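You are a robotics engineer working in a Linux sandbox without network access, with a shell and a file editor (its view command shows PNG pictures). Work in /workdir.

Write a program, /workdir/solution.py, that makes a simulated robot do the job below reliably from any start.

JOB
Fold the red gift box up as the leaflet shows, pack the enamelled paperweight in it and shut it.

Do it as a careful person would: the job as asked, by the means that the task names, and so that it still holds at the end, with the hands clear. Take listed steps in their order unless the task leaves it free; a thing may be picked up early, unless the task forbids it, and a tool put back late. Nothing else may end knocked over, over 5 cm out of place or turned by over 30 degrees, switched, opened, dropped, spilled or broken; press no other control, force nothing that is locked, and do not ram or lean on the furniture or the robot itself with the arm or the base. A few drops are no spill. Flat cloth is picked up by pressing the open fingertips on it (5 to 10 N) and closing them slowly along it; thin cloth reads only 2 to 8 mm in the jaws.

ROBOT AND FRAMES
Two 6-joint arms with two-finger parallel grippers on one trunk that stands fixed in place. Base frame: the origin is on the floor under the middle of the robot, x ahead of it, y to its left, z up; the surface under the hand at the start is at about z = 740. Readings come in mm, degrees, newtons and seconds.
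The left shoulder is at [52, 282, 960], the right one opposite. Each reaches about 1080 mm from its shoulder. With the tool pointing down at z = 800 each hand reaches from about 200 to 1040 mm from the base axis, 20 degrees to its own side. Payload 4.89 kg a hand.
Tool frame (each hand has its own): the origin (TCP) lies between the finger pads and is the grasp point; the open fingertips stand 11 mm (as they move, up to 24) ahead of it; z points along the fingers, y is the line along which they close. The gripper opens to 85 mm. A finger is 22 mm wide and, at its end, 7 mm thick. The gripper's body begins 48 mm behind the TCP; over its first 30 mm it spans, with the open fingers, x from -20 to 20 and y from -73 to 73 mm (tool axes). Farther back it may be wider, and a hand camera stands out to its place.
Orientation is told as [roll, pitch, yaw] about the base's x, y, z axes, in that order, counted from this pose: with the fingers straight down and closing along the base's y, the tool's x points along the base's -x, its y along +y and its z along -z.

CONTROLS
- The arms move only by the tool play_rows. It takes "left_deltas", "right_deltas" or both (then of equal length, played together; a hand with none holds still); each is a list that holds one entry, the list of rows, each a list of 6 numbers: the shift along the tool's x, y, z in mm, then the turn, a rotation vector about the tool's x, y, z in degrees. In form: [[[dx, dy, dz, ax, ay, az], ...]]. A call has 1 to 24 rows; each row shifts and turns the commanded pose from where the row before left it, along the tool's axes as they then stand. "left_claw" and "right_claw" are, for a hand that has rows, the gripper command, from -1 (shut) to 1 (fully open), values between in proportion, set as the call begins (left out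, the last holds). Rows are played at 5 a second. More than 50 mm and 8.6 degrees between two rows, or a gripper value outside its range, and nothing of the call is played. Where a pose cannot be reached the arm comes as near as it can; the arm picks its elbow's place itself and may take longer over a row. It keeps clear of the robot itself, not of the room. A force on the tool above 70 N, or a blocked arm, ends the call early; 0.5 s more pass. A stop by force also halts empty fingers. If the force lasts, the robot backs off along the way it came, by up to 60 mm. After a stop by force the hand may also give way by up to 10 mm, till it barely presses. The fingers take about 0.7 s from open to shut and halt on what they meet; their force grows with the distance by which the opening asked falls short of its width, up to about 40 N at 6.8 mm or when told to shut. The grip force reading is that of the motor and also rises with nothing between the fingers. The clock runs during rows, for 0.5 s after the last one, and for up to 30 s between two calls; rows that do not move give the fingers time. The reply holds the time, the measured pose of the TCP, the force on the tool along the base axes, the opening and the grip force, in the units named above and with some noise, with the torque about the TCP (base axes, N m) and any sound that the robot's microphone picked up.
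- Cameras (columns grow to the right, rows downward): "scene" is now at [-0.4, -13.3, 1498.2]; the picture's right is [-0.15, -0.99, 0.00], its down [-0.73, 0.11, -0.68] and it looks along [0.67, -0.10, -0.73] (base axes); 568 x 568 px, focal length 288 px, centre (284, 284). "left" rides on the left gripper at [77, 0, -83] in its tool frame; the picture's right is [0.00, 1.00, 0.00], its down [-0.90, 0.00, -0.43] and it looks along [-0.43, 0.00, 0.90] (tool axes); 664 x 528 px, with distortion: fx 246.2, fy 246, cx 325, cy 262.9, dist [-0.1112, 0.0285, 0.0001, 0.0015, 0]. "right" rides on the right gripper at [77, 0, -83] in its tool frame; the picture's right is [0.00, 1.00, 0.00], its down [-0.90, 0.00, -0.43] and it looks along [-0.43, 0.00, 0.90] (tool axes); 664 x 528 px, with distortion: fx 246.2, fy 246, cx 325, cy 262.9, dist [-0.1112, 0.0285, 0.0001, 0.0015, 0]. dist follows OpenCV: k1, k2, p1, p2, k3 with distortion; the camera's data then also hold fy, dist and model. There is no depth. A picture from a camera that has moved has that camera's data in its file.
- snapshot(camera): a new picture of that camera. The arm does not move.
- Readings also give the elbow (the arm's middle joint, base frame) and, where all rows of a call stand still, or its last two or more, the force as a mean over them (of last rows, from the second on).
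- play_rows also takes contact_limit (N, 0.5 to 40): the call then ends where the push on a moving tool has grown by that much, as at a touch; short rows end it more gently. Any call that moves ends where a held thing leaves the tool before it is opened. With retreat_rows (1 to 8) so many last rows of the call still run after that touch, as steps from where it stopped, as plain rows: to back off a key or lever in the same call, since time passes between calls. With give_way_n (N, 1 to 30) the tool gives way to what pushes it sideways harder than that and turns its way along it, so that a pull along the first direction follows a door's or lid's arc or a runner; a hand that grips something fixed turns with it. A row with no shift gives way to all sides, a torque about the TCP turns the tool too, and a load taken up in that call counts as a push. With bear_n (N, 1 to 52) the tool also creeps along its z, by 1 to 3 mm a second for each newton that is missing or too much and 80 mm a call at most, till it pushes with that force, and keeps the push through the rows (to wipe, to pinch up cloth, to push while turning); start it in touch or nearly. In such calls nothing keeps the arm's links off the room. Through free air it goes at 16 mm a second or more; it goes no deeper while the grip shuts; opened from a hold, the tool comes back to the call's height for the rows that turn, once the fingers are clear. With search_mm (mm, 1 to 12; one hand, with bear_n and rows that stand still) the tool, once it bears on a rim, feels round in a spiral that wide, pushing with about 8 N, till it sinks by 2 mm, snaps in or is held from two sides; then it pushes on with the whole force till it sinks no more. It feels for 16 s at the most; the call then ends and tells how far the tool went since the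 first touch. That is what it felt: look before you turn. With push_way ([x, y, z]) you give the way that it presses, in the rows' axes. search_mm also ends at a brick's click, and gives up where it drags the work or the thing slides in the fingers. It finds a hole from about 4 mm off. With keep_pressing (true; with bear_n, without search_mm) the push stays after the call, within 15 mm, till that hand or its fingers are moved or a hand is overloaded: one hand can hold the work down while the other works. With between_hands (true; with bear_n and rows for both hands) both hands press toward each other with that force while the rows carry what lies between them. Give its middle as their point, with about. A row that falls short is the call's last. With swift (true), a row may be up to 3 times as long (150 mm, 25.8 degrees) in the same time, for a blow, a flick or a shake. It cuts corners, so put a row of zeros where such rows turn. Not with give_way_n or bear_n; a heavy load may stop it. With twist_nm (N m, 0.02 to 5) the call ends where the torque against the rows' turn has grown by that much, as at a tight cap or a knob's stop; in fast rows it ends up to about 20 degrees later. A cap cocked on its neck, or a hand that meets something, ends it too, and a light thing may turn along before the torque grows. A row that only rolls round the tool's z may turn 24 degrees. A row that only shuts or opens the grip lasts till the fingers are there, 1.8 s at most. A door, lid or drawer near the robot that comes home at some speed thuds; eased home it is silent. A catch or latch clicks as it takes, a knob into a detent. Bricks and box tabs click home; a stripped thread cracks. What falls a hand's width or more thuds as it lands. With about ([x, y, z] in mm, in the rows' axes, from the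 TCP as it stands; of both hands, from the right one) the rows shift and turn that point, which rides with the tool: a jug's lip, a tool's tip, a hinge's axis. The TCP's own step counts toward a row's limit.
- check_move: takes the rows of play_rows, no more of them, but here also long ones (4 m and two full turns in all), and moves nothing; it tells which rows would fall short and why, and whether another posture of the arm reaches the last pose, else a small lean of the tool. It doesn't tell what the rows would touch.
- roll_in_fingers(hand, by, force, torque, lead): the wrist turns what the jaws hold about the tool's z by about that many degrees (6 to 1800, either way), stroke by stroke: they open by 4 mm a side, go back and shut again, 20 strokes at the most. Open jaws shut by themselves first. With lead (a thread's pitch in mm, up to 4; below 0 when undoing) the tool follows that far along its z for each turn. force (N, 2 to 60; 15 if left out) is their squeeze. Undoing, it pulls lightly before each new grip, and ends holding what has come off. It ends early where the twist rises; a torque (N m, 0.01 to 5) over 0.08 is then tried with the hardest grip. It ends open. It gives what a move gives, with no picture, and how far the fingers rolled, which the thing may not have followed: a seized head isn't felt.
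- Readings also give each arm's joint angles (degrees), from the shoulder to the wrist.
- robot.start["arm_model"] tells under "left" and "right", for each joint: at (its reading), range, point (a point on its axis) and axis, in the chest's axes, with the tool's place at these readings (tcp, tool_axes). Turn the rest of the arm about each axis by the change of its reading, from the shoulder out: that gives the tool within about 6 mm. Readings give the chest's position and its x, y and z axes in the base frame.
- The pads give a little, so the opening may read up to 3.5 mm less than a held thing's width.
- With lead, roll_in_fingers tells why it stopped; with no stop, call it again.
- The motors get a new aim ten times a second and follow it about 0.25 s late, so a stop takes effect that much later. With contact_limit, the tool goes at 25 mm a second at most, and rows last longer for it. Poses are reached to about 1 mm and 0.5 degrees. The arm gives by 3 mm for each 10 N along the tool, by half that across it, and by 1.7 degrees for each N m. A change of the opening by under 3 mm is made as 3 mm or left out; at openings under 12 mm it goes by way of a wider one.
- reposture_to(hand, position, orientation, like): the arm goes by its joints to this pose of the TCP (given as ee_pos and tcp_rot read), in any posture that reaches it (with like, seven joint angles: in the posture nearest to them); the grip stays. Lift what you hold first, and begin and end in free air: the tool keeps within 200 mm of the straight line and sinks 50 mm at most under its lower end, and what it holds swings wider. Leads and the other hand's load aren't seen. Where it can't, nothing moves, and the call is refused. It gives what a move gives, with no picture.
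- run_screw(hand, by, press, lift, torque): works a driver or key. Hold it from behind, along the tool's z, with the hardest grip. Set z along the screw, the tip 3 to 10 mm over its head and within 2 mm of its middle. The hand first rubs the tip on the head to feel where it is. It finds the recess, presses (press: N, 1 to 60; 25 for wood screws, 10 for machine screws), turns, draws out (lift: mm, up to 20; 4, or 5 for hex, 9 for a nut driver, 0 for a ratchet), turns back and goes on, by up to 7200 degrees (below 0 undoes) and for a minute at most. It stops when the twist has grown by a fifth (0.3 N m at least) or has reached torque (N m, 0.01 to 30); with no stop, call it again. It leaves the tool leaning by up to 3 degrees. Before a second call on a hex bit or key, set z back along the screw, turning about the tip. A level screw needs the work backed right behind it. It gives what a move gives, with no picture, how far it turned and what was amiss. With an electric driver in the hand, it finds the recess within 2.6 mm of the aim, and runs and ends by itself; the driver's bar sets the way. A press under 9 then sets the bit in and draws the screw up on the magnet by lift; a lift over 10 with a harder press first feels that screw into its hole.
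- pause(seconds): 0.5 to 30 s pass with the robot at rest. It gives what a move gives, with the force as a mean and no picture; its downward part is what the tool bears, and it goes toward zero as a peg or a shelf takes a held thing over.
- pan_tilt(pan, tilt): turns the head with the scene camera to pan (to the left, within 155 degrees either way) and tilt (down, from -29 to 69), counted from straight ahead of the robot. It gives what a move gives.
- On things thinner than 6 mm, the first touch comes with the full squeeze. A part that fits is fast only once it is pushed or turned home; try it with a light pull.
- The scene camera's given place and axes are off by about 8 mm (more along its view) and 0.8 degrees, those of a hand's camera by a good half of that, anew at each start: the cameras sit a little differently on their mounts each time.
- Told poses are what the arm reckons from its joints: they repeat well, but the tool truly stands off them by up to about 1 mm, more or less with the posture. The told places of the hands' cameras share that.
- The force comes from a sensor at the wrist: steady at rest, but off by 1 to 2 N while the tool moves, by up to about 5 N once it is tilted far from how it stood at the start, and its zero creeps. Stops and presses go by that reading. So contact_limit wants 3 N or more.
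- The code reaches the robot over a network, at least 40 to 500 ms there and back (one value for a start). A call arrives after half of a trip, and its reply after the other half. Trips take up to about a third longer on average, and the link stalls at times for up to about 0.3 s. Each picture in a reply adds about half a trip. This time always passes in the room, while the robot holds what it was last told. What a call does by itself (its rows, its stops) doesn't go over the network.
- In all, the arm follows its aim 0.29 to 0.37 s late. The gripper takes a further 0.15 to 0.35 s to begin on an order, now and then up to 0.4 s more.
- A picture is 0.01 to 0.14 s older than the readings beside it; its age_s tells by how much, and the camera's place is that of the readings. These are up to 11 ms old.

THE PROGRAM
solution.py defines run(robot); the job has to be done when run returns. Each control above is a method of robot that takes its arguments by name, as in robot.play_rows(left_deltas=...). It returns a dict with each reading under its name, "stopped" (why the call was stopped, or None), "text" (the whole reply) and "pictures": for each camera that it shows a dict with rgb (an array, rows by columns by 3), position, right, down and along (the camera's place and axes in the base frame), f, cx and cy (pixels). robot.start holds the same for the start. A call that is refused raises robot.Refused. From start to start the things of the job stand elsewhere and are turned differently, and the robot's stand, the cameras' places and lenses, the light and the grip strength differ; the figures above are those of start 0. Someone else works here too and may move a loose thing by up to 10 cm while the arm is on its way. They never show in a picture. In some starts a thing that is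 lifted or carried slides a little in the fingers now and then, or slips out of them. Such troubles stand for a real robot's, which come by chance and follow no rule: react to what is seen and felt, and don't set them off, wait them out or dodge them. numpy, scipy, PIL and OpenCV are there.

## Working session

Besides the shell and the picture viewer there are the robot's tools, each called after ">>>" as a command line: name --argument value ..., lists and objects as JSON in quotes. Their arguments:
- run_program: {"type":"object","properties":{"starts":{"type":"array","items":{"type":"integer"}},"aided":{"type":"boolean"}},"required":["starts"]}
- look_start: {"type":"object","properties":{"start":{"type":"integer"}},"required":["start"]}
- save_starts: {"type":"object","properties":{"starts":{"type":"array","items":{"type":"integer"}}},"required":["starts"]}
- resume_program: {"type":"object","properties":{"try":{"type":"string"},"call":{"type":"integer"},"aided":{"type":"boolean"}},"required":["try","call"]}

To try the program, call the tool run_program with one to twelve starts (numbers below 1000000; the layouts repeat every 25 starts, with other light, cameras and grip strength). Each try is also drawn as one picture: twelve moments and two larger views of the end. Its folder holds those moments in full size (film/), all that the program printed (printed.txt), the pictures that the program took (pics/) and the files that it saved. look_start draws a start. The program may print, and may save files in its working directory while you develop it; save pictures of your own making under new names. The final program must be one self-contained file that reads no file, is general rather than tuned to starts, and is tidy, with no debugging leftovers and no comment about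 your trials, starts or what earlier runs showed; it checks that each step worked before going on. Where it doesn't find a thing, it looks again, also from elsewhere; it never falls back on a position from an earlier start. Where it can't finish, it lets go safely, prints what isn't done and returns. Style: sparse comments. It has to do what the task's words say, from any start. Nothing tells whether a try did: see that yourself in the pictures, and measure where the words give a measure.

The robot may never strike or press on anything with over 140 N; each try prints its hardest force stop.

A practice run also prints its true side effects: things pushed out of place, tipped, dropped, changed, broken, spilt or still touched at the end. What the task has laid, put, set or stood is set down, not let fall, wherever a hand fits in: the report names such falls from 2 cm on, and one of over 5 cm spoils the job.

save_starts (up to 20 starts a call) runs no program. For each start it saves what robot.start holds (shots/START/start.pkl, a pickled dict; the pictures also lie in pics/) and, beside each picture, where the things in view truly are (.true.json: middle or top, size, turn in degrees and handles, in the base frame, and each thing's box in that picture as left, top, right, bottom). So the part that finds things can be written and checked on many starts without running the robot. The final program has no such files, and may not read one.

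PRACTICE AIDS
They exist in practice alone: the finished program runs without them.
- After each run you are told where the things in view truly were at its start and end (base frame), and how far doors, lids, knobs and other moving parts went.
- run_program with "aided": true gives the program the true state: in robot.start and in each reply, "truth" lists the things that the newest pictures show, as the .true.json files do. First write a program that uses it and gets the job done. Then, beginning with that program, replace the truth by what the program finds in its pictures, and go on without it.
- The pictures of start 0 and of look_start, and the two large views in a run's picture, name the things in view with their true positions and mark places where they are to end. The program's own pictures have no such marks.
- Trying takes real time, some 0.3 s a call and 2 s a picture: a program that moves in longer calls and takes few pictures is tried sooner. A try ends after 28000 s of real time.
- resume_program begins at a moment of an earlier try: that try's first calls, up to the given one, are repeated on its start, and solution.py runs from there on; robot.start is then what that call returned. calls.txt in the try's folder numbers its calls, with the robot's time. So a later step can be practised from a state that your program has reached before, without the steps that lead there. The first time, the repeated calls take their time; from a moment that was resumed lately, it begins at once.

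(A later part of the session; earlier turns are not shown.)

```bash
cd /workdir && ls && cat src/a_geom.py src/b_vision.py
```

```text
exp.py
exp_close.py
exp_pinch.py
last.sh
lib0.py
mont.py
pics
runs
shots
show.py
solution.py
src
start0
tmp
util.py
"""Fold the red gift box, pack the paperweight in it and shut the lid."""
import cv2
import numpy as np
from scipy.optimize import least_squares
from scipy.spatial.transform import Rotation

LEFT, RIGHT = 'left', 'right'
OTHER = {LEFT: RIGHT, RIGHT: LEFT}
SIGN = {LEFT: 1, RIGHT: -1}
TIP = 24.0      # shut fingertips ahead of the TCP
CARD = 2.7      # thickness of the card
HOVER = 130.0   # fingertip height for looking and travelling


class Trouble(Exception):
    """A step did not go as it should."""


def cs(degrees):
    return np.cos(np.radians(degrees)), np.sin(np.radians(degrees))


def wrap(degrees, low=-180.0):
    return (degrees - low) % 360.0 + low


def turn(vector):
    """Rotation matrix of a rotation vector in degrees."""
    return Rotation.from_rotvec(np.asarray(vector, float), degrees=True).as_matrix()


class Place:
    """A frame lying on the table."""

    def __init__(self, x, y, yaw, z):
        self.origin = np.array([x, y, z], float)
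        self.yaw = yaw
        self.axes = turn([0, 0, yaw])

    def world(self, points):
        return np.asarray(points, float) @ self.axes.T + self.origin

    def local(self, points):
        return (np.asarray(points, float) - self.origin) @ self.axes

    def child(self, x, y, yaw):
        return Place(*self.world([x, y, 0])[:2], self.yaw + yaw, self.origin[2])

    def pose(self, x, y, z, azimuth, lean=(0, 0)):
        """Fingertip position, bearing of the hand's camera and lean of the tool, in the base frame."""
        return np.r_[self.world([x, y, z]), azimuth + self.yaw, self.axes[:2, :2] @ lean]


def mirrored(half):
    return half + [(-x, y) for x, y in reversed(half)]


def blank_panels():
    """Parent, hinge (x, y, outward bearing) and outline of each panel; +y points to the lid."""
    panels = {
        'base': (None, None, mirrored([(91.5, -56.5), (91.5, 56.5)])),
        'front wall': ('base', (0, -56.5, -90), mirrored([(93, -99.6), (93, -56.5)])),
        'wall top': ('front wall', (0, -99.6, -90), mirrored([(88.5, -106.4), (88.5, -99.6)])),
        'inner wall': ('wall top', (0, -106.4, -90), mirrored(
            [(33, -147.5), (35, -151), (66, -151), (68, -147.5), (86, -147.5), (88.3, -106.4)])),
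        'back wall': ('base', (0, 56.5, 90), mirrored([(91.7, 56.5), (91.7, 99.6)])),
        'lid': ('back wall', (0, 99.6, 90), mirrored([(87.5, 99.6), (87.5, 203)])),
        'flap': ('lid', (0, 203, 90), mirrored([(82, 203), (70.5, 238.5)])),
    }
    for s, end in ((1, '+'), (-1, '-')):
        def outline(*points):
            return [(s * x, y) for x, y in points][::s]
        out = 90 - 90 * s
        panels['side' + end] = ('base', (s * 91.5, 0, out), outline(
            (91.5, -53.8), (134.7, -53.8), (134.7, 53.8), (91.5, 53.8)))
        panels['front ear' + end] = ('side' + end, (s * 114, -53.3, -90), outline(
            (94.7, -109.5), (123, -109.5), (133, -91), (133, -53.3), (94.7, -53.3)))
        panels['back ear' + end] = ('side' + end, (s * 114, 53.3, 90), outline(
            (94.7, 53.3), (133, 53.3), (133, 84), (124, 103), (94.7, 103)))
        panels['wing' + end] = ('lid', (s * 87, 164, out), outline(
            (87, 106), (99, 112), (109, 121), (117, 132), (122.5, 145), (122.5, 183), (87, 196.5)))
    return panels


PANELS = blank_panels()


def along_outline(outline, spacing):
    """Points on an outline and their outward normals."""
    points, normals = [], []
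    corners = np.array(outline, float)
    for a, b in zip(corners, np.roll(corners, -1, 0)):
        length = np.linalg.norm(b - a)
        count = int(np.ceil(length / spacing))
        points += [a + (b - a) * (k + 0.5) / count for k in range(count)]
        normals += [np.array([b[1] - a[1], a[0] - b[0]]) / length] * count
    return np.array(points), np.array(normals)


def fold_frames(angles):
    """For each panel, the turn and shift that take its flat drawing to the box frame."""
    frames = {'base': (np.eye(3), np.array([0, 0, CARD / 2]))}
    for name, (parent, hinge, _) in PANELS.items():
        if parent:
            c, s = cs(hinge[2])
            bend = turn(np.array([s, -c, 0]) * angles.get(name, 0.0))
            point = np.array([hinge[0], hinge[1], 0.0])
            axes, shift = frames[parent]
            frames[name] = (axes @ bend, shift + axes @ (point - bend @ point))
    return frames


def on_panel(frame, flat):
    return np.asarray(flat, float) @ frame[0][:, :2].T + frame[1]


RIMS = {name: along_outline(panel[2], 6.0) for name, panel in PANELS.items()}


# ---------------------------------------------------------------- seeing

RED = 0.27      # redness that parts the card from the table
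MOUNT_ERROR = {'scene': (10.0, 1.0), LEFT: (5.0, 0.6), RIGHT: (5.0, 0.6)}


def sample(image, pixels, outside=np.nan):
    flat = np.float32(pixels).reshape(-1, 2)
    pad = -len(flat) % 512
    grid = np.r_[flat, np.zeros((pad, 2), np.float32)].reshape(-1, 512, 2)
    values = cv2.remap(image, grid, None, cv2.INTER_LINEAR, borderValue=(outside,) * 4)
    return values.reshape(-1, *image.shape[2:])[:len(flat)].reshape(pixels.shape[:-1] + image.shape[2:])


class View:
    """A picture with its camera; mount corrects the told place and axes."""

    def __init__(self, name, picture, mount):
        self.name, self.mount = name, mount
        self.rgb = cv2.GaussianBlur(np.float32(picture['rgb']), (0, 0), 0.6)
        self.position = np.array(picture['position'], float)
        self.axes = np.array([picture[k] for k in ('right', 'down', 'along')], float)
        self.focal = np.array([picture['f'], picture.get('fy', picture['f'])])
        self.centre = np.array([picture['cx'], picture['cy']])
        self.dist = picture.get('dist', np.zeros(5))
        red, green = self.rgb[..., 0], self.rgb[..., 1]
        self.redness = (red - green) / (red + green + 20)
        self.clear = np.float32((self.redness < RED) & (green > 55))

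    def project(self, points):
        d = ((points - self.position) @ self.axes.T - self.mount[:3]) @ turn(self.mount[3:])
        depth = np.maximum(d[..., 2], 10.0)
        x, y = np.clip(d[..., 0] / depth, -3, 3), np.clip(d[..., 1] / depth, -3, 3)
        k1, k2, p1, p2, k3 = self.dist
        r = x * x + y * y
        gain = 1 + r * (k1 + r * (k2 + r * k3))
        return np.stack([x * gain + 2 * p1 * x * y + p2 * (r + 2 * x * x),
                         y * gain + 2 * p2 * x * y + p1 * (r + 2 * y * y)], -1) * self.focal + self.centre

    def from_above(self, place, xs, ys, height=0.0):
        """The picture as it lies in a level plane; rows follow xs and columns ys."""
        grid = np.stack(np.meshgrid(xs, ys, [height], indexing='ij'), -1)[:, :, 0]
        return sample(self.rgb, self.project(place.world(grid)), 0)

    def evidence(self):
        """1 on card, -1 on what is plainly not card, 0 on dark things such as the grippers."""
        return np.float32(self.redness > RED) - self.clear


def silhouette(view, box, angles, loose=()):
    """Box-frame points on the rim of the card as the view sees it, with outward picture normals."""
    frames = fold_frames(angles)
    eye = box.local(view.position)
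    cover = np.zeros(view.redness.shape, np.uint8)
    points, normals = [], []
    for name, (rim, out) in RIMS.items():
        axes, shift = frames[name]
        face = axes[:, 2] * np.sign((eye - shift) @ axes[:, 2]) * CARD / 2
        spots = on_panel(frames[name], rim) + face
        pixels = view.project(box.world(spots))
        cv2.fillPoly(cover, [np.int32(np.round(pixels))], 1)
        if name in loose:
            continue
        way = view.project(box.world(spots + out[:, ::-1] * [-1, 1] @ axes[:, :2].T)) - pixels
        across = way[:, ::-1] * [1, -1] / (np.linalg.norm(way, axis=1, keepdims=True) + 1e-9)
        beyond = view.project(box.world(spots + out @ axes[:, :2].T)) - pixels
        points.append(spots)
        normals.append(across * np.sign((across * beyond).sum(1, keepdims=True)))
    points, normals = np.vstack(points), np.vstack(normals)
    pixels = view.project(box.world(points))
    probes = pixels[:, None] + normals[:, None] * np.array([[2.0], [4.5]])
    keep = sample(np.float32(cover), probes).max(1) < 0.5
    return points[keep], normals[keep]


def find_edges(view, pixels, normals, span):
    """Offset of the nearest step from card to background along each normal; nan where there is none."""
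    steps = np.arange(-span - 3, span + 4.1, 0.5)
    probes = pixels[:, None] + normals[:, None] * steps[:, None]
    level = sample(view.redness, probes) - RED
    clear = sample(view.clear, probes, 0)
    inner, outer = level[:, 4:-9], level[:, 5:-8]
    step = (inner > 0) & (outer <= 0) & (level[:, :-13] > 0) & (clear[:, 13:] > 0.5)
    offsets = steps[4:-9] + 0.5 * inner / np.where(step, inner - outer, 1)
    nearest = np.where(step, np.abs(offsets), np.inf).argmin(1)
    rows = np.arange(len(pixels))
    return np.where(step[rows, nearest], offsets[rows, nearest], np.nan)


def agreement(view, box, angles, loose=()):
    """How many rim points lie on an edge of the picture, and their share of those in plain view."""
    points, normals = silhouette(view, box, angles, loose)
    pixels = view.project(box.world(points))
    hits = np.abs(find_edges(view, pixels, normals, 2.5)) < 2.5
    misses = (sample(view.clear, pixels - 3 * normals, 0) > 0.5) | (sample(view.redness, pixels + 4 * normals) > RED)
    return hits.sum(), hits.sum() / max((hits | misses).sum(), 1)


def fit_box(views, box, angles, loose=(), calibrate=False, spans=(12, 6, 3, 2)):
    """Align the model with the views; with calibrate, their cameras' mounts are fitted too."""
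    mounts = {view.name: view.mount for view in views} if calibrate else {}
    start = np.r_[box.origin[:2], box.yaw, np.zeros(6 * len(mounts))]
    spread = np.concatenate([[30.0, 30.0, 10.0]] + [np.repeat(MOUNT_ERROR[name], 3) for name in mounts])
    values = np.concatenate([start[:3], *mounts.values()])

    def placed(v):
        for k, mount in enumerate(mounts.values()):
            mount[:] = v[3 + 6 * k:9 + 6 * k]
        return Place(*v[:3], box.origin[2])

    for span in spans:
        now, matches = placed(values), []
        for view in views:
            points, normals = silhouette(view, now, angles, loose)
            pixels = view.project(now.world(points))
            offsets = find_edges(view, pixels, normals, span)
            ok = np.isfinite(offsets)
            scale = 1 / np.hypot(1, points[ok, 2] / 20) / (span / 4)
            matches.append((view, points[ok], normals[ok], (pixels * normals).sum(1)[ok] + offsets[ok], scale))

        def errors(v):
            trial = placed(v)
            gaps = np.concatenate([((view.project(trial.world(p)) * n).sum(1) - aim) * scale
                                   for view, p, n, aim, scale in matches])
            return np.r_[gaps / (1 + gaps ** 2 / 2) ** 0.3, (v - start) / spread]

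        values = least_squares(errors, values, x_scale=spread, max_nfev=12).x
    return placed(values)


def search_box(view, near, angles, loose, shift, twist):
    """Best-fitting place of the box within a shift and a twist of near."""
    frames = fold_frames(angles)
    spots = np.vstack([on_panel(frames[name], 0.85 * rim[::3] + 0.15 * rim.mean(0))
                       for name, (rim, _) in RIMS.items() if name not in loose])
    evidence = cv2.GaussianBlur(view.evidence(), (0, 0), 1.5)
    reach = np.arange(-shift, shift + 1, 8.0)
    shifts = np.stack(np.meshgrid(reach, reach, [0.0]), -1).reshape(-1, 1, 3)
    found = []
    for yaw in near.yaw + np.arange(-twist, twist + 1, 5.0):
        points = Place(*near.origin[:2], yaw, near.origin[2]).world(spots)
        scores = sample(evidence, view.project(points + shifts), 0).mean(1)
        x, y, z = near.origin + shifts[scores.argmax(), 0]
        found.append((scores.max(), Place(x, y, wrap(yaw), z)))
    found.sort(key=lambda item: -item[0])
    rivals = [place for _, place in found if abs(wrap(place.yaw - found[0][1].yaw)) > 30]
    fits = [fit_box([view], place, angles, loose) for place in [found[0][1]] + rivals[:1]]
    return max(fits, key=lambda place: np.prod(agreement(view, place, angles, loose)))


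def find_blank(view, height):
    """The flat blank anywhere on the table, or None."""
    xs, ys = np.arange(150, 1200, 4.0), np.arange(-650, 650, 4.0)
    top = view.from_above(Place(0, 0, 0, height), xs, ys, CARD)
    red = np.uint8((top[..., 0] - top[..., 1]) / (top[..., 0] + top[..., 1] + 20) > RED)
    red = cv2.morphologyEx(red, cv2.MORPH_OPEN, np.ones((5, 5), np.uint8))
    count, _, stats, middles = cv2.connectedComponentsWithStats(red)
    for blob in 1 + np.argsort(-stats[1:, cv2.CC_STAT_AREA])[:2]:
        near = Place(xs[0] + 4 * middles[blob, 1], ys[0] + 4 * middles[blob, 0], 0, height)
        box = search_box(view, near, {}, (), 88, 180)
        hits, share = agreement(view, box, {})
        if hits > 90 and share > 0.7:
            return box
    return None
```

```bash
cd /workdir && cat lib0.py
```

```text
import numpy as np, cv2, pickle, os
from scipy.spatial.transform import Rotation as Rot, Slerp
np.set_printoptions(precision=1,suppress=True,linewidth=200)
R0=np.diag([-1.,1.,-1.])
def rpy(r): return Rot.from_euler('xyz',r,degrees=True).as_matrix()@R0
def to_rpy(R): return Rot.from_matrix(R@R0).as_euler('xyz',degrees=True)
def rot(ax,a): return Rot.from_euler(ax,a,degrees=True).as_matrix()
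def cs(a): return np.cos(np.radians(a)),np.sin(np.radians(a))
TIP=24.
class B:
    def __init__(s,robot):
        s.r=robot; s.last=robot.start
        s.cmd={h:s.pose(h) for h in('left','right')}
        s.T={}; s.upd()
    def upd(s):
        t=s.last.get('truth')
        if t:
            t=t['things'] if isinstance(t,dict) else t
            s.T={x['name'].replace('red gift box ',''):x for x in t}
    def frame(s):
        b=s.T['red gift box']; s.o=np.array([b['centre'][0],b['centre'][1],740.]); s.yaw=b['yaw']; s.Rb=rot('z',s.yaw)
    def ang(s):
        b=s.T.get('red gift box',{})
        return ' '.join(f"{''.join(w[0] for w in n.split()) if ' ' in n else n}={t['now']:.0f}" for n,t in sorted(s.T.items()) if 'now' in t and abs(t['now'])>0.5 and not any(k in n for k in s.HIDE))+f" | {np.array(b.get('centre',[0]),int)} {b.get('yaw',0):.0f} t{b.get('tilt')}"
    def pose(s,h): return np.array(s.last[h+'_ee_pos'],float),rpy(s.last[h+'_tcp_rot'])
    def W(s,p,R):
        Q=s.Rb@R
        return s.o+s.Rb@np.array(p,float)-TIP*Q[:,2],Q
    def tip(s,h):
        p,R=s.pose(h); return s.Rb.T@(p+TIP*R[:,2]-s.o)
    def F(s,h): return s.Rb.T@np.array(s.last[h+'_force'])
    HIDE=()
    def log(s,tag,*hs):
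        print(tag,*[f'{h[0]} tip{s.tip(h)} F{s.F(h)} w{s.last[h+"_width"]}' for h in hs],s.ang(),(s.last['stopped'] or '')[:70])
    def rows(s,h,wps,step=45,ang=8):
        p,R=s.cmd[h]; out=[]
        for q,Q in wps:
            q=np.array(q,float)
            rv=Rot.from_matrix(R.T@Q).as_rotvec(degrees=True)
            n=max(1,int(np.ceil(max(np.linalg.norm(q-p)/step,np.linalg.norm(rv)/ang))))
            dR=Rot.from_rotvec(rv/n,degrees=True).as_matrix(); d=(q-p)/n
            for i in range(n):
                out.append(list(map(float,np.r_[R.T@d,rv/n]))); R=R@dR
            p=q
        return out,(p,R)
    def move(s,h,wps,step=45,ang=8,claw=None,wait=0,**kw):
        rows,end=s.rows(h,wps,step,ang); rows+=[[0.]*6]*wait
        for i in range(0,len(rows),24):
            a={h+'_deltas':[rows[i:i+24]]}
            if claw is not None: a[h+'_claw']=claw
            s.last=s.r.play_rows(**a,**kw); s.upd()
            if s.last['stopped']:
                end=s.pose(h)
                if 'contact_limit' not in kw: print('STOP',s.last['stopped'])
                break
        extra=[l for l in s.last['text'].split('\n') if not l.startswith(('stops so','clock','left_','right_','chest','head','left j','right j','stopped'))]
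        if extra: print('TEXT',extra)
        s.cmd[h]=end
        if 'bear_n' in kw or 'give_way_n' in kw: s.cmd[h]=s.pose(h)
        return s.last
    def go(s,h,*wps,**kw): return s.move(h,[s.W(p,R) for p,R in wps],**kw)
    def snap(s,c):
        r=s.r.snapshot(camera=c)
        if r.get('truth'):
            t=r['truth'];t=t['things'] if isinstance(t,dict) else t
            s.T={x['name'].replace('red gift box ',''):x for x in t}
        return r
    def pause(s,t): s.last=s.r.pause(seconds=t); s.upd()

def tool(az,lean=(0,0)):
    """camera azimuth az (box frame), top of the tool leaning towards lean (degrees)"""
    R=rot('z',az-180)@R0
    return Rot.from_rotvec([-lean[1],lean[0],0],degrees=True).as_matrix()@R
PIV={'left side':(-91.5,0),'right side':(91.5,0),'front wall':(0,-56.5),'back wall':(0,56.5)}
def frame2(b):
    t=b.T['red gift box']; b.frame()
    P=[(0,0)];Q=[t['centre'][:2]]
    for n,p in PIV.items():
        if n in b.T: P.append(p);Q.append(b.T[n]['pivot'][:2])
    P=np.array(P,float);Q=np.array(Q,float)
    a=[np.radians(t['yaw'])]
    if len(P)>2:
        H=(P-P.mean(0)).T@(Q-Q.mean(0)); a.append(np.arctan2(H[0,1]-H[1,0],H[0,0]+H[1,1]))
    b.yaw=np.degrees(np.angle(np.exp(1j*np.array(a)).sum())); b.Rb=rot('z',b.yaw)
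    b.o[:2]=(Q-P@b.Rb[:2,:2].T).mean(0)
def sync(b,h): b.cmd[h]=b.pose(h)
def hold(b,h,xy,R,force=40,z0=110,z=0):
    b.go(h,((*xy,z0),R),((*xy,18+z),R),claw=-1)
    b.go(h,((*xy,9+z),R),step=4)
    way=list(map(float,(b.Rb@R).T@[0,0,-1])); f0=np.array(b.last[h+'_force'])
    b.move(h,[],wait=3,bear_n=force,keep_pressing=True,push_way=way); print(np.array(b.last[h+'_force'])-f0)
    f=(np.array(b.last[h+'_force'])-f0)*[1,1,0]; p,Q=b.cmd[h]
    b.move(h,[(p+f*.25,Q)],wait=3,bear_n=force,keep_pressing=True,push_way=way); print(np.array(b.last[h+'_force'])-f0)
    b.log('hold',h)
def up(b,h,z=110):
    p=b.tip(h); R=b.Rb.T@b.cmd[h][1]
    b.go(h,((p[0],p[1],z),R),wait=1); sync(b,h)
def lift_edge(b,h,hinge,d,L,R,top=50,N=15,z0=110,gap=1.0,back=True,off=11,arcL=None):
    hinge=np.array([*hinge,0.]);d=np.array([*d,0.]);Z=np.array([0,0,1.])
    at=lambda u,z:(hinge+d*(u+off)+Z*z,R)
    b.go(h,at(L+6,z0),at(L+6,12),claw=-1,wait=1); sync(b,h)
    b.go(h,at(L+6,-1.5),step=3.5,wait=2); zt=b.tip(h)[2]; b.log(' table',h)
    z=zt+gap+.3; u=L+2
    b.go(h,at(L+6,z),at(u,z),step=3,wait=1); f0=b.F(h)@d; f=0
    for i in range(10):
        z+=np.clip(zt+gap-b.tip(h)[2],-.7,.7)
        u-=np.clip((N-f)*.3,.5,2)
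        b.go(h,at(u,z),wait=1); f=b.F(h)@d-f0; print(f'  [{f:.1f} z{b.tip(h)[2]-zt:.1f} fz{b.F(h)[2]:.1f}]',end='')
        if f>N-1.5: break
    else: raise SystemExit
    print(); b.log(' pre',h)
    u0=u+f*.3-L; z-=gap
    def arc(a,N):
        c,s=cs(a); return at(u0+L*c+1.2*s-N*c*.3,z+L*s+1.2*(1-c)-N*s*.4+gap)
    b.go(h,*[arc(a,N) for a in np.arange(3.5,top+.1,3.5)]); b.log('lifted',h)
    c,s=cs(top)
    if back: b.go(h,at(L*c+8,L*s+8),at(L+7,L*s+8),at(L+7,4),wait=1); b.log('rel',h)
    return u0
def push_over(b,h,hinge,d,L,R,a0,a1,r=34,dwell=0):
    hinge=np.array([*hinge,0.]);d=np.array([*d,0.]);Z=np.array([0,0,1.])
    at=lambda u,z:(hinge+d*(u+11)+Z*z,R)
    def push(a):
        c,s=cs(a)
        if a<=90: return at((L-1)*c+s,max(1.4+(L-1)*s-(L-1-r),2))
        return at(r*c+1.35*s,1.4+r*s-1.35*c)
    b.go(h,*[push(a) for a in np.arange(a1,a0-7,-7.5)[::-1]],wait=2); b.log('over',h)
    if dwell: b.pause(dwell)
    b.go(h,*[push(a) for a in np.arange(a1,min(a1/2,75)-10,-15)]); b.log('back',h)
def ear(b,h,sx,sy):
    R=tool(-90 if h=='right' else 90)
    w=56.; f1=lambda x,y,z=12:((sx*(x+w/2),sy*y,z),R)     # x: pad face of the inner finger
    b.go(h,f1(124,92,110),claw=w/42.5-1)
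    b.go(h,f1(124,92))
    b.go(h,f1(100,92),f1(80,88),f1(66,76),f1(60,64),f1(58,45),f1(58,30),step=10,wait=1); b.log('ear',h)
    b.go(h,f1(93-w/2,26),wait=4,claw=-1); b.log('pinch',h); print(b.last[h+'_gripper_force'])
    b.pause(2)
    b.go(h,f1(93-w/2,26),wait=3,claw=w/42.5-1); 
    b.go(h,f1(93-w/2,26,110)); b.log('done',h)

def drag(b,h,o,yaw,at=(0,0),force=12,az=None):
    frame2(b); turn=(yaw-b.yaw+180)%360-180
    az=180-b.yaw-turn/2
    R=tool(az)
    b.go(h,((*at,130),R),claw=1); b.go(h,((*at,0),R)); b.go(h,((*at,-20),R),contact_limit=4,step=3)
    p=b.tip(h); p[2]-=force*.3
    b.go(h,(p,R),wait=2); b.log('press',h)
    o0,y0=b.o.copy(),b.yaw; wps=[]
    for t in np.linspace(0,1,int(max(abs(turn)/6,np.linalg.norm(np.array(o)-o0[:2])/20))+2)[1:]:
        b.o[:2]=o0[:2]+t*(np.array(o)-o0[:2]); b.Rb=rot('z',y0+t*turn); wps.append(b.W(p,R))
    b.move(h,wps,wait=1); b.log('dragged',h)
    up(b,h,130); frame2(b)
def park(b,h):
    up(b,h,130); s=1 if h=='left' else -1
    b.move(h,[([b.o[0]-30,b.o[1]+s*260,960],rpy([0,0,0]))])

def ear2(b,h,sx,sy,R,top=160,z=7,z0=70):
    def at(a,r=40):
        c,s=cs(a); e=np.array([-s,c]); n=np.array([-c,-s])
        hx=100 if a<80 else 94
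        corner=np.array([hx,53.3])+r*e-1.35*n
        ctr=corner-np.array([11*np.clip(n[0]*4,-1,1),13*np.clip(n[1]*4,-1,1)])
        return ((sx*ctr[0],sy*ctr[1],z),R)
    p=at(-48)[0]
    b.go(h,((p[0],p[1],z0),R),at(-48),claw=-1)
    b.go(h,*[at(a) for a in list(np.arange(-30,top-5,15))+[top]],wait=2); b.log('ear',h); b.pause(5)
    p=at(top)[0]
    b.go(h,((p[0]-sx*14,p[1]+sy*4,z),R),((p[0]-sx*26,p[1]+sy*12,z),R),((p[0]-sx*30,p[1]+sy*12,z0),R),step=15); b.log('done',h)

def nudge(b,h,sx,R):
    b.go(h,((sx*118,0,70),R),((sx*118,0,25),R),((sx*102.5,0,25),R),step=20,wait=8); b.log('nudge',h)
    b.go(h,((sx*118,0,25),R),((sx*118,0,70),R),step=20)

def f1at(y,z,w,lam,az=0):
    c,s=cs(lam); return ((0,y-w/2*c,z-w/2*s-1),tool(az,(0,-lam)))
def f2at(y,z,w,lam,az=0):
    c,s=cs(lam); t=tiplen(w)-TIP
    return ((0,y+w/2*c-t*s,z+w/2*s+t*c),tool(az,(0,-lam)))
def tiplen(w): return float(np.interp(w,[0,20,43,60,72,85],[24,24,23,20.3,17,11]))
def backwall(b,h,R):
    at=lambda y,z:((0,y+11,z),R)
    def arc(a,r,dz):
        c,s=cs(a); return at(56.5+r*c,max(3.5,r*s-dz))
    lift_edge(b,h,(0,56.5),(0,1),147.5,R,top=56,N=13,back=False)
    b.go(h,arc(56,158,0),arc(40,160,0),arc(20,163,18),arc(12,158,25),step=20); b.log('back',h)
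    b.go(h,*[arc(a,145,25) for a in (12,15,18,22,26,35,45,52,60,68,75,82,90)],at(45,119),step=15); b.log('more',h); b.pause(8)
    b.go(h,at(60,120),at(120,105),at(160,80),step=20); b.log('rel',h)
def pack(b):
    h='right'; t=b.T['enamelled paperweight']; p=b.Rb.T@(np.array(t['centre'])-b.o); R=tool(180+(t['yaw']-b.yaw+90)%180-90)
    b.go(h,((*p[:2],130),R),((*p[:2],30),R),claw=.7,wait=1); sync(b,h)
    b.go(h,((*p[:2],4),R),step=10,wait=2); b.log('at',h); b.go(h,((*p[:2],4),R),claw=-1,wait=5); b.log('grip',h)
    b.go(h,((*p[:2],75),R),step=20,wait=3); b.log('lift',h); print(b.last['right_mean force'])
    R=tool(180); b.go(h,((0,0,75),R),((0,0,20),R),step=25); b.go(h,((0,0,6),R),step=3,wait=2); b.log('set',h)
    b.go(h,((0,0,6),R),claw=60/42.5-1,wait=4); b.go(h,((0,0,110),R)); b.log('out',h)
```

```bash
cd /workdir && cat exp_pinch.py; echo -----------; cat exp_close.py; echo ------; cat show.py last.sh util.py mont.py; ls runs | tail -40
```

```text
def pinch_lift(b,h):
    def at(bw,lid,psi):
        c,s=cs(bw); c2,s2=cs(bw+lid); c3,s3=cs(psi)
        return ((0,56.5+43.1*c+103.4*c2+16.5*c3,1.35+43.1*s+103.4*s2+16.5*s3),tool(180,(0,90-psi)))
    p,R=at(0,0,75)
    b.go(h,(np.add(p,(0,10,100)),R),claw=36/42.5-1); b.go(h,(np.add(p,(0,8,30)),R),(p,R),step=20,wait=1)
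    b.go(h,(p,R),wait=4,claw=-1); b.log('pinch',h)
    for k in [(0,12,83),(0,25,90),(15,25,98),(30,25,105),(45,25,110),(60,25,115)]:
        b.go(h,at(*k),step=12); b.log(str(k),h)
    b.go(h,at(50,25,115),at(40,22,112),at(32,18,108),step=15,wait=1); b.log('down',h)
    p,R=at(32,18,108); b.go(h,(p,R),wait=3,claw=50/42.5-1); b.log('open',h)
    b.go(h,(np.add(p,(0,0,50)),R),(np.add(p,(0,90,60)),tool(90)),claw=None); b.log('off',h)
def run(robot):
    b=B(robot); b.HIDE=('ear','side','top','inner','front','wing'); b.snap('scene'); frame2(b)
    hold(b,'right',(0,10),tool(-90,(0,-35))); b.snap('scene'); frame2(b)
    h='left'; pinch_lift(b,h)
    R=tool(90); at=lambda y,z:((0,y+11,z),R)
    b.go(h,at(215,120),at(215,60),claw=-1)
    for p in [(175,62),(158,85),(126,108),(95,120),(60,122),(42,122)]:
        b.go(h,at(*p),step=15); b.log(str(p),h)
    b.pause(5)
    b.go(h,at(70,122),at(130,105),at(170,80),step=25); b.log('rel',h)
    b.go('left',((0,230,120),tool(90,(0,20))))
    up(b,'right',130); b.snap('scene'); frame2(b); pack(b); b.snap('right')
-----------
def A_at(y,z,w=60,lam=35):
    c,s=cs(lam); t=TIP-tiplen(w)
    return ((0,y+(w/2+3.5)*c-t*s,z-(w/2+3.5)*s-t*c),tool(180,(0,lam)))
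def on_lid(bw,lid,r,lam=35):
    c,s=cs(bw); c2,s2=cs(bw+lid); off=1.35+3.5*abs(cs(180-bw-lid-lam)[1])
    return A_at(56.5+43.1*c+r*c2+off*s2,1.35+43.1*s+r*s2-off*c2,60,lam)
def final(e):
    c,s=cs(e); y=58.5-63.5*cs(35)[0]
    return A_at(y,44.45+(56.5-y)*s/c+(1.35+3.5*abs(cs(e-35)[1]))/c)
def face(y,z,lean=-8):
    c,s=cs(lean); return ((0,y-11*c,z+11*s),tool(-90,(0,lean)))
def run(robot):
    b=B(robot); b.HIDE=('ear','side','top','inner','front','wing'); b.snap('scene'); frame2(b)
    h='left'; g='right'
    hold(b,g,(0,-58),tool(-90,(0,-30)),force=25,z=40); b.snap('scene'); frame2(b)
    p,R=on_lid(45,8,88); b.go(h,(np.add(p,(0,60,30)),R),(np.add(p,(0,20,-5)),R),claw=60/42.5-1)
    for k in [(45,8,88),(60,13,88),(75,15,88),(88,17,88),(90,30,80),(90,43,62)]:
        b.go(h,on_lid(*k),step=15); b.log(str(k),h)
    b.go(h,final(38),step=8,wait=1); b.log('38',h)
    b.go(g,((0,-70,62),tool(-90,(0,-30))),face(-85,66),step=15,wait=1); sync(b,g); b.log('R off',h)
    b.go(h,final(27),step=8,wait=1); b.log('27',h)
    for p in [(-70,66),(-66,63),(-62,58),(-56,54),(-50,52),(-44,51)]:
        b.go(g,face(*p),step=5,wait=1); b.log(str(p),h,g)
    for e in (22,18,14):
        b.go(h,final(e),step=4,wait=1); b.log(str(e),h,g)
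    b.go(g,face(-56,54),face(-62,90),step=10,wait=1); b.log('R off',h,g); b.snap('scene')
    for e in (10,6):
        b.go(h,final(e),step=4,wait=1); b.log(str(e),h,g)
    b.go(g,((0,-34,90),tool(-90,(0,-8))),((0,-34,62),tool(-90,(0,-8))),wait=1)
    for z in (55,50,47,45,43):
        b.go(g,((0,-34,z),tool(-90,(0,-8))),step=3,wait=1); b.log(str(z),h,g)
    b.go(g,((0,-34,52),tool(-90,(0,-8))),((0,-60,120),tool(-90,(0,-8))),step=15); b.log('R off',h)
    p,R=final(6); b.go(h,(np.add(p,(0,8,8)),R),step=5,wait=2); b.log('L off',h)
    b.go(h,(np.add(p,(0,50,70)),R))
    for i in range(3): b.snap('scene'); print(b.ang()); b.pause(20)
    b.snap('right')
------
import sys,glob
from mont import *
d=sorted(glob.glob('/workdir/runs/*'))[-1] if sys.argv[1]=='-' else glob.glob(f'/workdir/runs/{sys.argv[1]}*')[0]
f=sorted(glob.glob(d+'/pics/*.png'))
sel=sys.argv[2] if len(sys.argv)>2 else '3:'
f=eval(f'f[{sel}]') if ':' in sel else [f[int(i)] for i in sel.split(',')]
cols=int(sys.argv[3]) if len(sys.argv)>3 else 3
sc=float(sys.argv[4]) if len(sys.argv)>4 else 0.8
mont(f,'/workdir/tmp/a.png',min(cols,len(f)),sc,[x.split('/')[-1][:-4] for x in f])
cat $(ls -d /workdir/runs/* | tail -1)/printed.txt | cut -c1-${1:-170}
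import json,cv2,numpy as np
def load(f):
    c=json.load(open(f.replace('.png','.json')));c={k:(np.array(v) if isinstance(v,list) else v) for k,v in c.items()}
    c['rgb']=cv2.imread(f)[...,::-1].copy();return c
def proj(c,P):
    d=P-c['position'];z=d@c['along'];x=d@c['right']/z;y=d@c['down']/z
    if 'dist' in c:
        k1,k2,p1,p2,k3=c['dist'];r=x*x+y*y;g=1+k1*r+k2*r*r+k3*r**3
        x,y=x*g+2*p1*x*y+p2*(r+2*x*x),y*g+p1*(r+2*y*y)+2*p2*x*y
    return np.stack([c['f']*x+c['cx'],c.get('fy',c['f'])*y+c['cy']],-1)
def rect(c,o,yaw,z,xr,yr,s):
    X,Y=np.meshgrid(np.arange(xr[0],xr[1],1/s),np.arange(yr[1],yr[0],-1/s));a=np.radians(yaw)
    P=np.stack([o[0]+X*np.cos(a)-Y*np.sin(a),o[1]+X*np.sin(a)+Y*np.cos(a),X*0+z],-1)
    uv=proj(c,P).astype(np.float32)
    return cv2.remap(c['rgb'],uv[...,0],uv[...,1],cv2.INTER_CUBIC)
import sys,cv2,numpy as np
def mont(files,out,cols,scale=1.0,labels=None):
    ims=[cv2.imread(f) if isinstance(f,str) else f for f in files]
    ims=[cv2.resize(i,None,fx=scale,fy=scale,interpolation=cv2.INTER_AREA if scale<1 else cv2.INTER_CUBIC) for i in ims]
    h=max(i.shape[0] for i in ims);w=max(i.shape[1] for i in ims)
    rows=(len(ims)+cols-1)//cols
    M=np.zeros((rows*h,cols*w,3),np.uint8)
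    for k,i in enumerate(ims):
        r,c=divmod(k,cols);M[r*h:r*h+i.shape[0],c*w:c*w+i.shape[1]]=i
        if labels: cv2.putText(M,str(labels[k]),(c*w+4,r*h+16),0,0.55,(0,255,255),2)
    cv2.imwrite(out,M)
003_start17
004_start4
005_start4
006_start4
007_start4
008_start4
009_start4
010_start3
011_start3
012_start11
013_start11
014_start11
015_start11
016_start11
017_start11
018_start11
019_start11
020_start11
021_start11
022_start11
023_start11
024_start11
025_start11
026_start11
027_start11
028_start11
029_start11
030_start11
031_start11
032_start11
033_start11
034_start11
035_start4
036_start11
```

```bash
cd /workdir && n=$(wc -l < lib0.py); for r in runs/0{12,13,14,15,16,17,18,19,20,21,22,23,24,25,26,27,28,29,30,31,32,33,34,35,36}*; do echo "== $r: $(grep -c . $r/calls.txt) calls; $(head -c 150 $r/calls.txt | head -1)"; done; ls runs/036_start11; cat exp.py
```

```text
== runs/012_start11: 8 calls; 1 2.9 s play_rows
== runs/013_start11: 35 calls; 1 2.9 s play_rows
== runs/014_start11: 81 calls; 1 1.8 s play_rows
== runs/015_start11: 40 calls; 1 2.8 s play_rows
== runs/016_start11: 33 calls; 1 2.8 s play_rows
== runs/017_start11: 58 calls; 1 2.8 s play_rows
== runs/018_start11: 50 calls; 1 2.8 s play_rows
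== runs/019_start11: 79 calls; 1 2.8 s play_rows
== runs/020_start11: 93 calls; 1 2.8 s play_rows
== runs/021_start11: 99 calls; 1 2.8 s play_rows
== runs/022_start11: 100 calls; 1 2.8 s play_rows
== runs/023_start11: 110 calls; 1 2.8 s play_rows
== runs/024_start11: 124 calls; 1 2.8 s play_rows
== runs/025_start11: 143 calls; 1 2.8 s play_rows
== runs/026_start11: 186 calls; 1 2.8 s play_rows
== runs/027_start11: 206 calls; 1 2.8 s play_rows
== runs/028_start11: 231 calls; 1 2.8 s play_rows
== runs/029_start11: 234 calls; 1 2.8 s play_rows
== runs/030_start11: 247 calls; 1 2.8 s play_rows
== runs/031_start11: 206 calls; 1 2.8 s play_rows
== runs/032_start11: 217 calls; 1 2.8 s play_rows
== runs/033_start11: 227 calls; 1 2.8 s play_rows
== runs/034_start11: 272 calls; 1 2.8 s play_rows
== runs/035_start4: 15 calls; 1 0.2 s snapshot
== runs/036_start11: 66 calls; 1 0.2 s snapshot
calls.txt
film
film.png
pics
printed.txt
solution.py
def trial(b,h,at,az,w,force,moves,step=15,bear=False,lean=(0,0)):
    b.snap('scene'); frame2(b); R=tool(az,lean); z=2.7-(TIP-tiplen(w))
    b.go(h,((*at,z+40),R),claw=w/42.5-1); b.go(h,((*at,z+8),R),wait=2); sync(b,h); b.go(h,((*at,z-force*.3),R),step=3,wait=2)
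    p=np.array([*at,z-force*.3]); out=f'at{at} w{w} N{force} step{step} F{b.F(h)}:'
    for d,turn in moves:
        q0=b.tip(h); o0,y0=b.o.copy(),b.yaw; g0=o0+b.Rb@[*at,0]; wps=[]
        for t in np.linspace(0,1,int(max(abs(turn)/step*2.5,np.linalg.norm(d)/step))+2)[1:]:
            b.Rb=rot('z',y0+t*turn); b.o=g0+t*np.r_[d,0]-b.Rb@[*at,0]; wps.append(b.W(p,R))
        b.move(h,wps,wait=1); keep=(b.o.copy(),y0+turn,b.Rb); F=b.F(h)
        b.snap('scene'); frame2(b); e=(b.yaw-keep[1])
        out+=f'\n   {d},{turn}: tip{b.tip(h)[:2]-at} dyaw{e:.1f} F{F} T{b.last[h+"_ft_torque"][2]}'
        b.o,b.yaw,b.Rb=keep
    print(out); b.go(h,((*at,z+40),R),wait=1); sync(b,h); b.go(h,((*at,z+40),R),wait=1)
def run(robot):
    b=B(robot); h='left'
    M=[((0,50),0),((50,0),0),((-50,-50),0)]
    trial(b,h,(0,0),180,0,10,M)
    trial(b,h,(0,0),180,0,25,M)
    M=[((0,50),0),((0,-50),0),((0,0),25),((0,0),-25)]
    trial(b,h,(-109,119),180,85,10,M)
    trial(b,h,(-109,119),180,85,10,M,step=5)
    trial(b,h,(-109,119),180,75,10,M)
```

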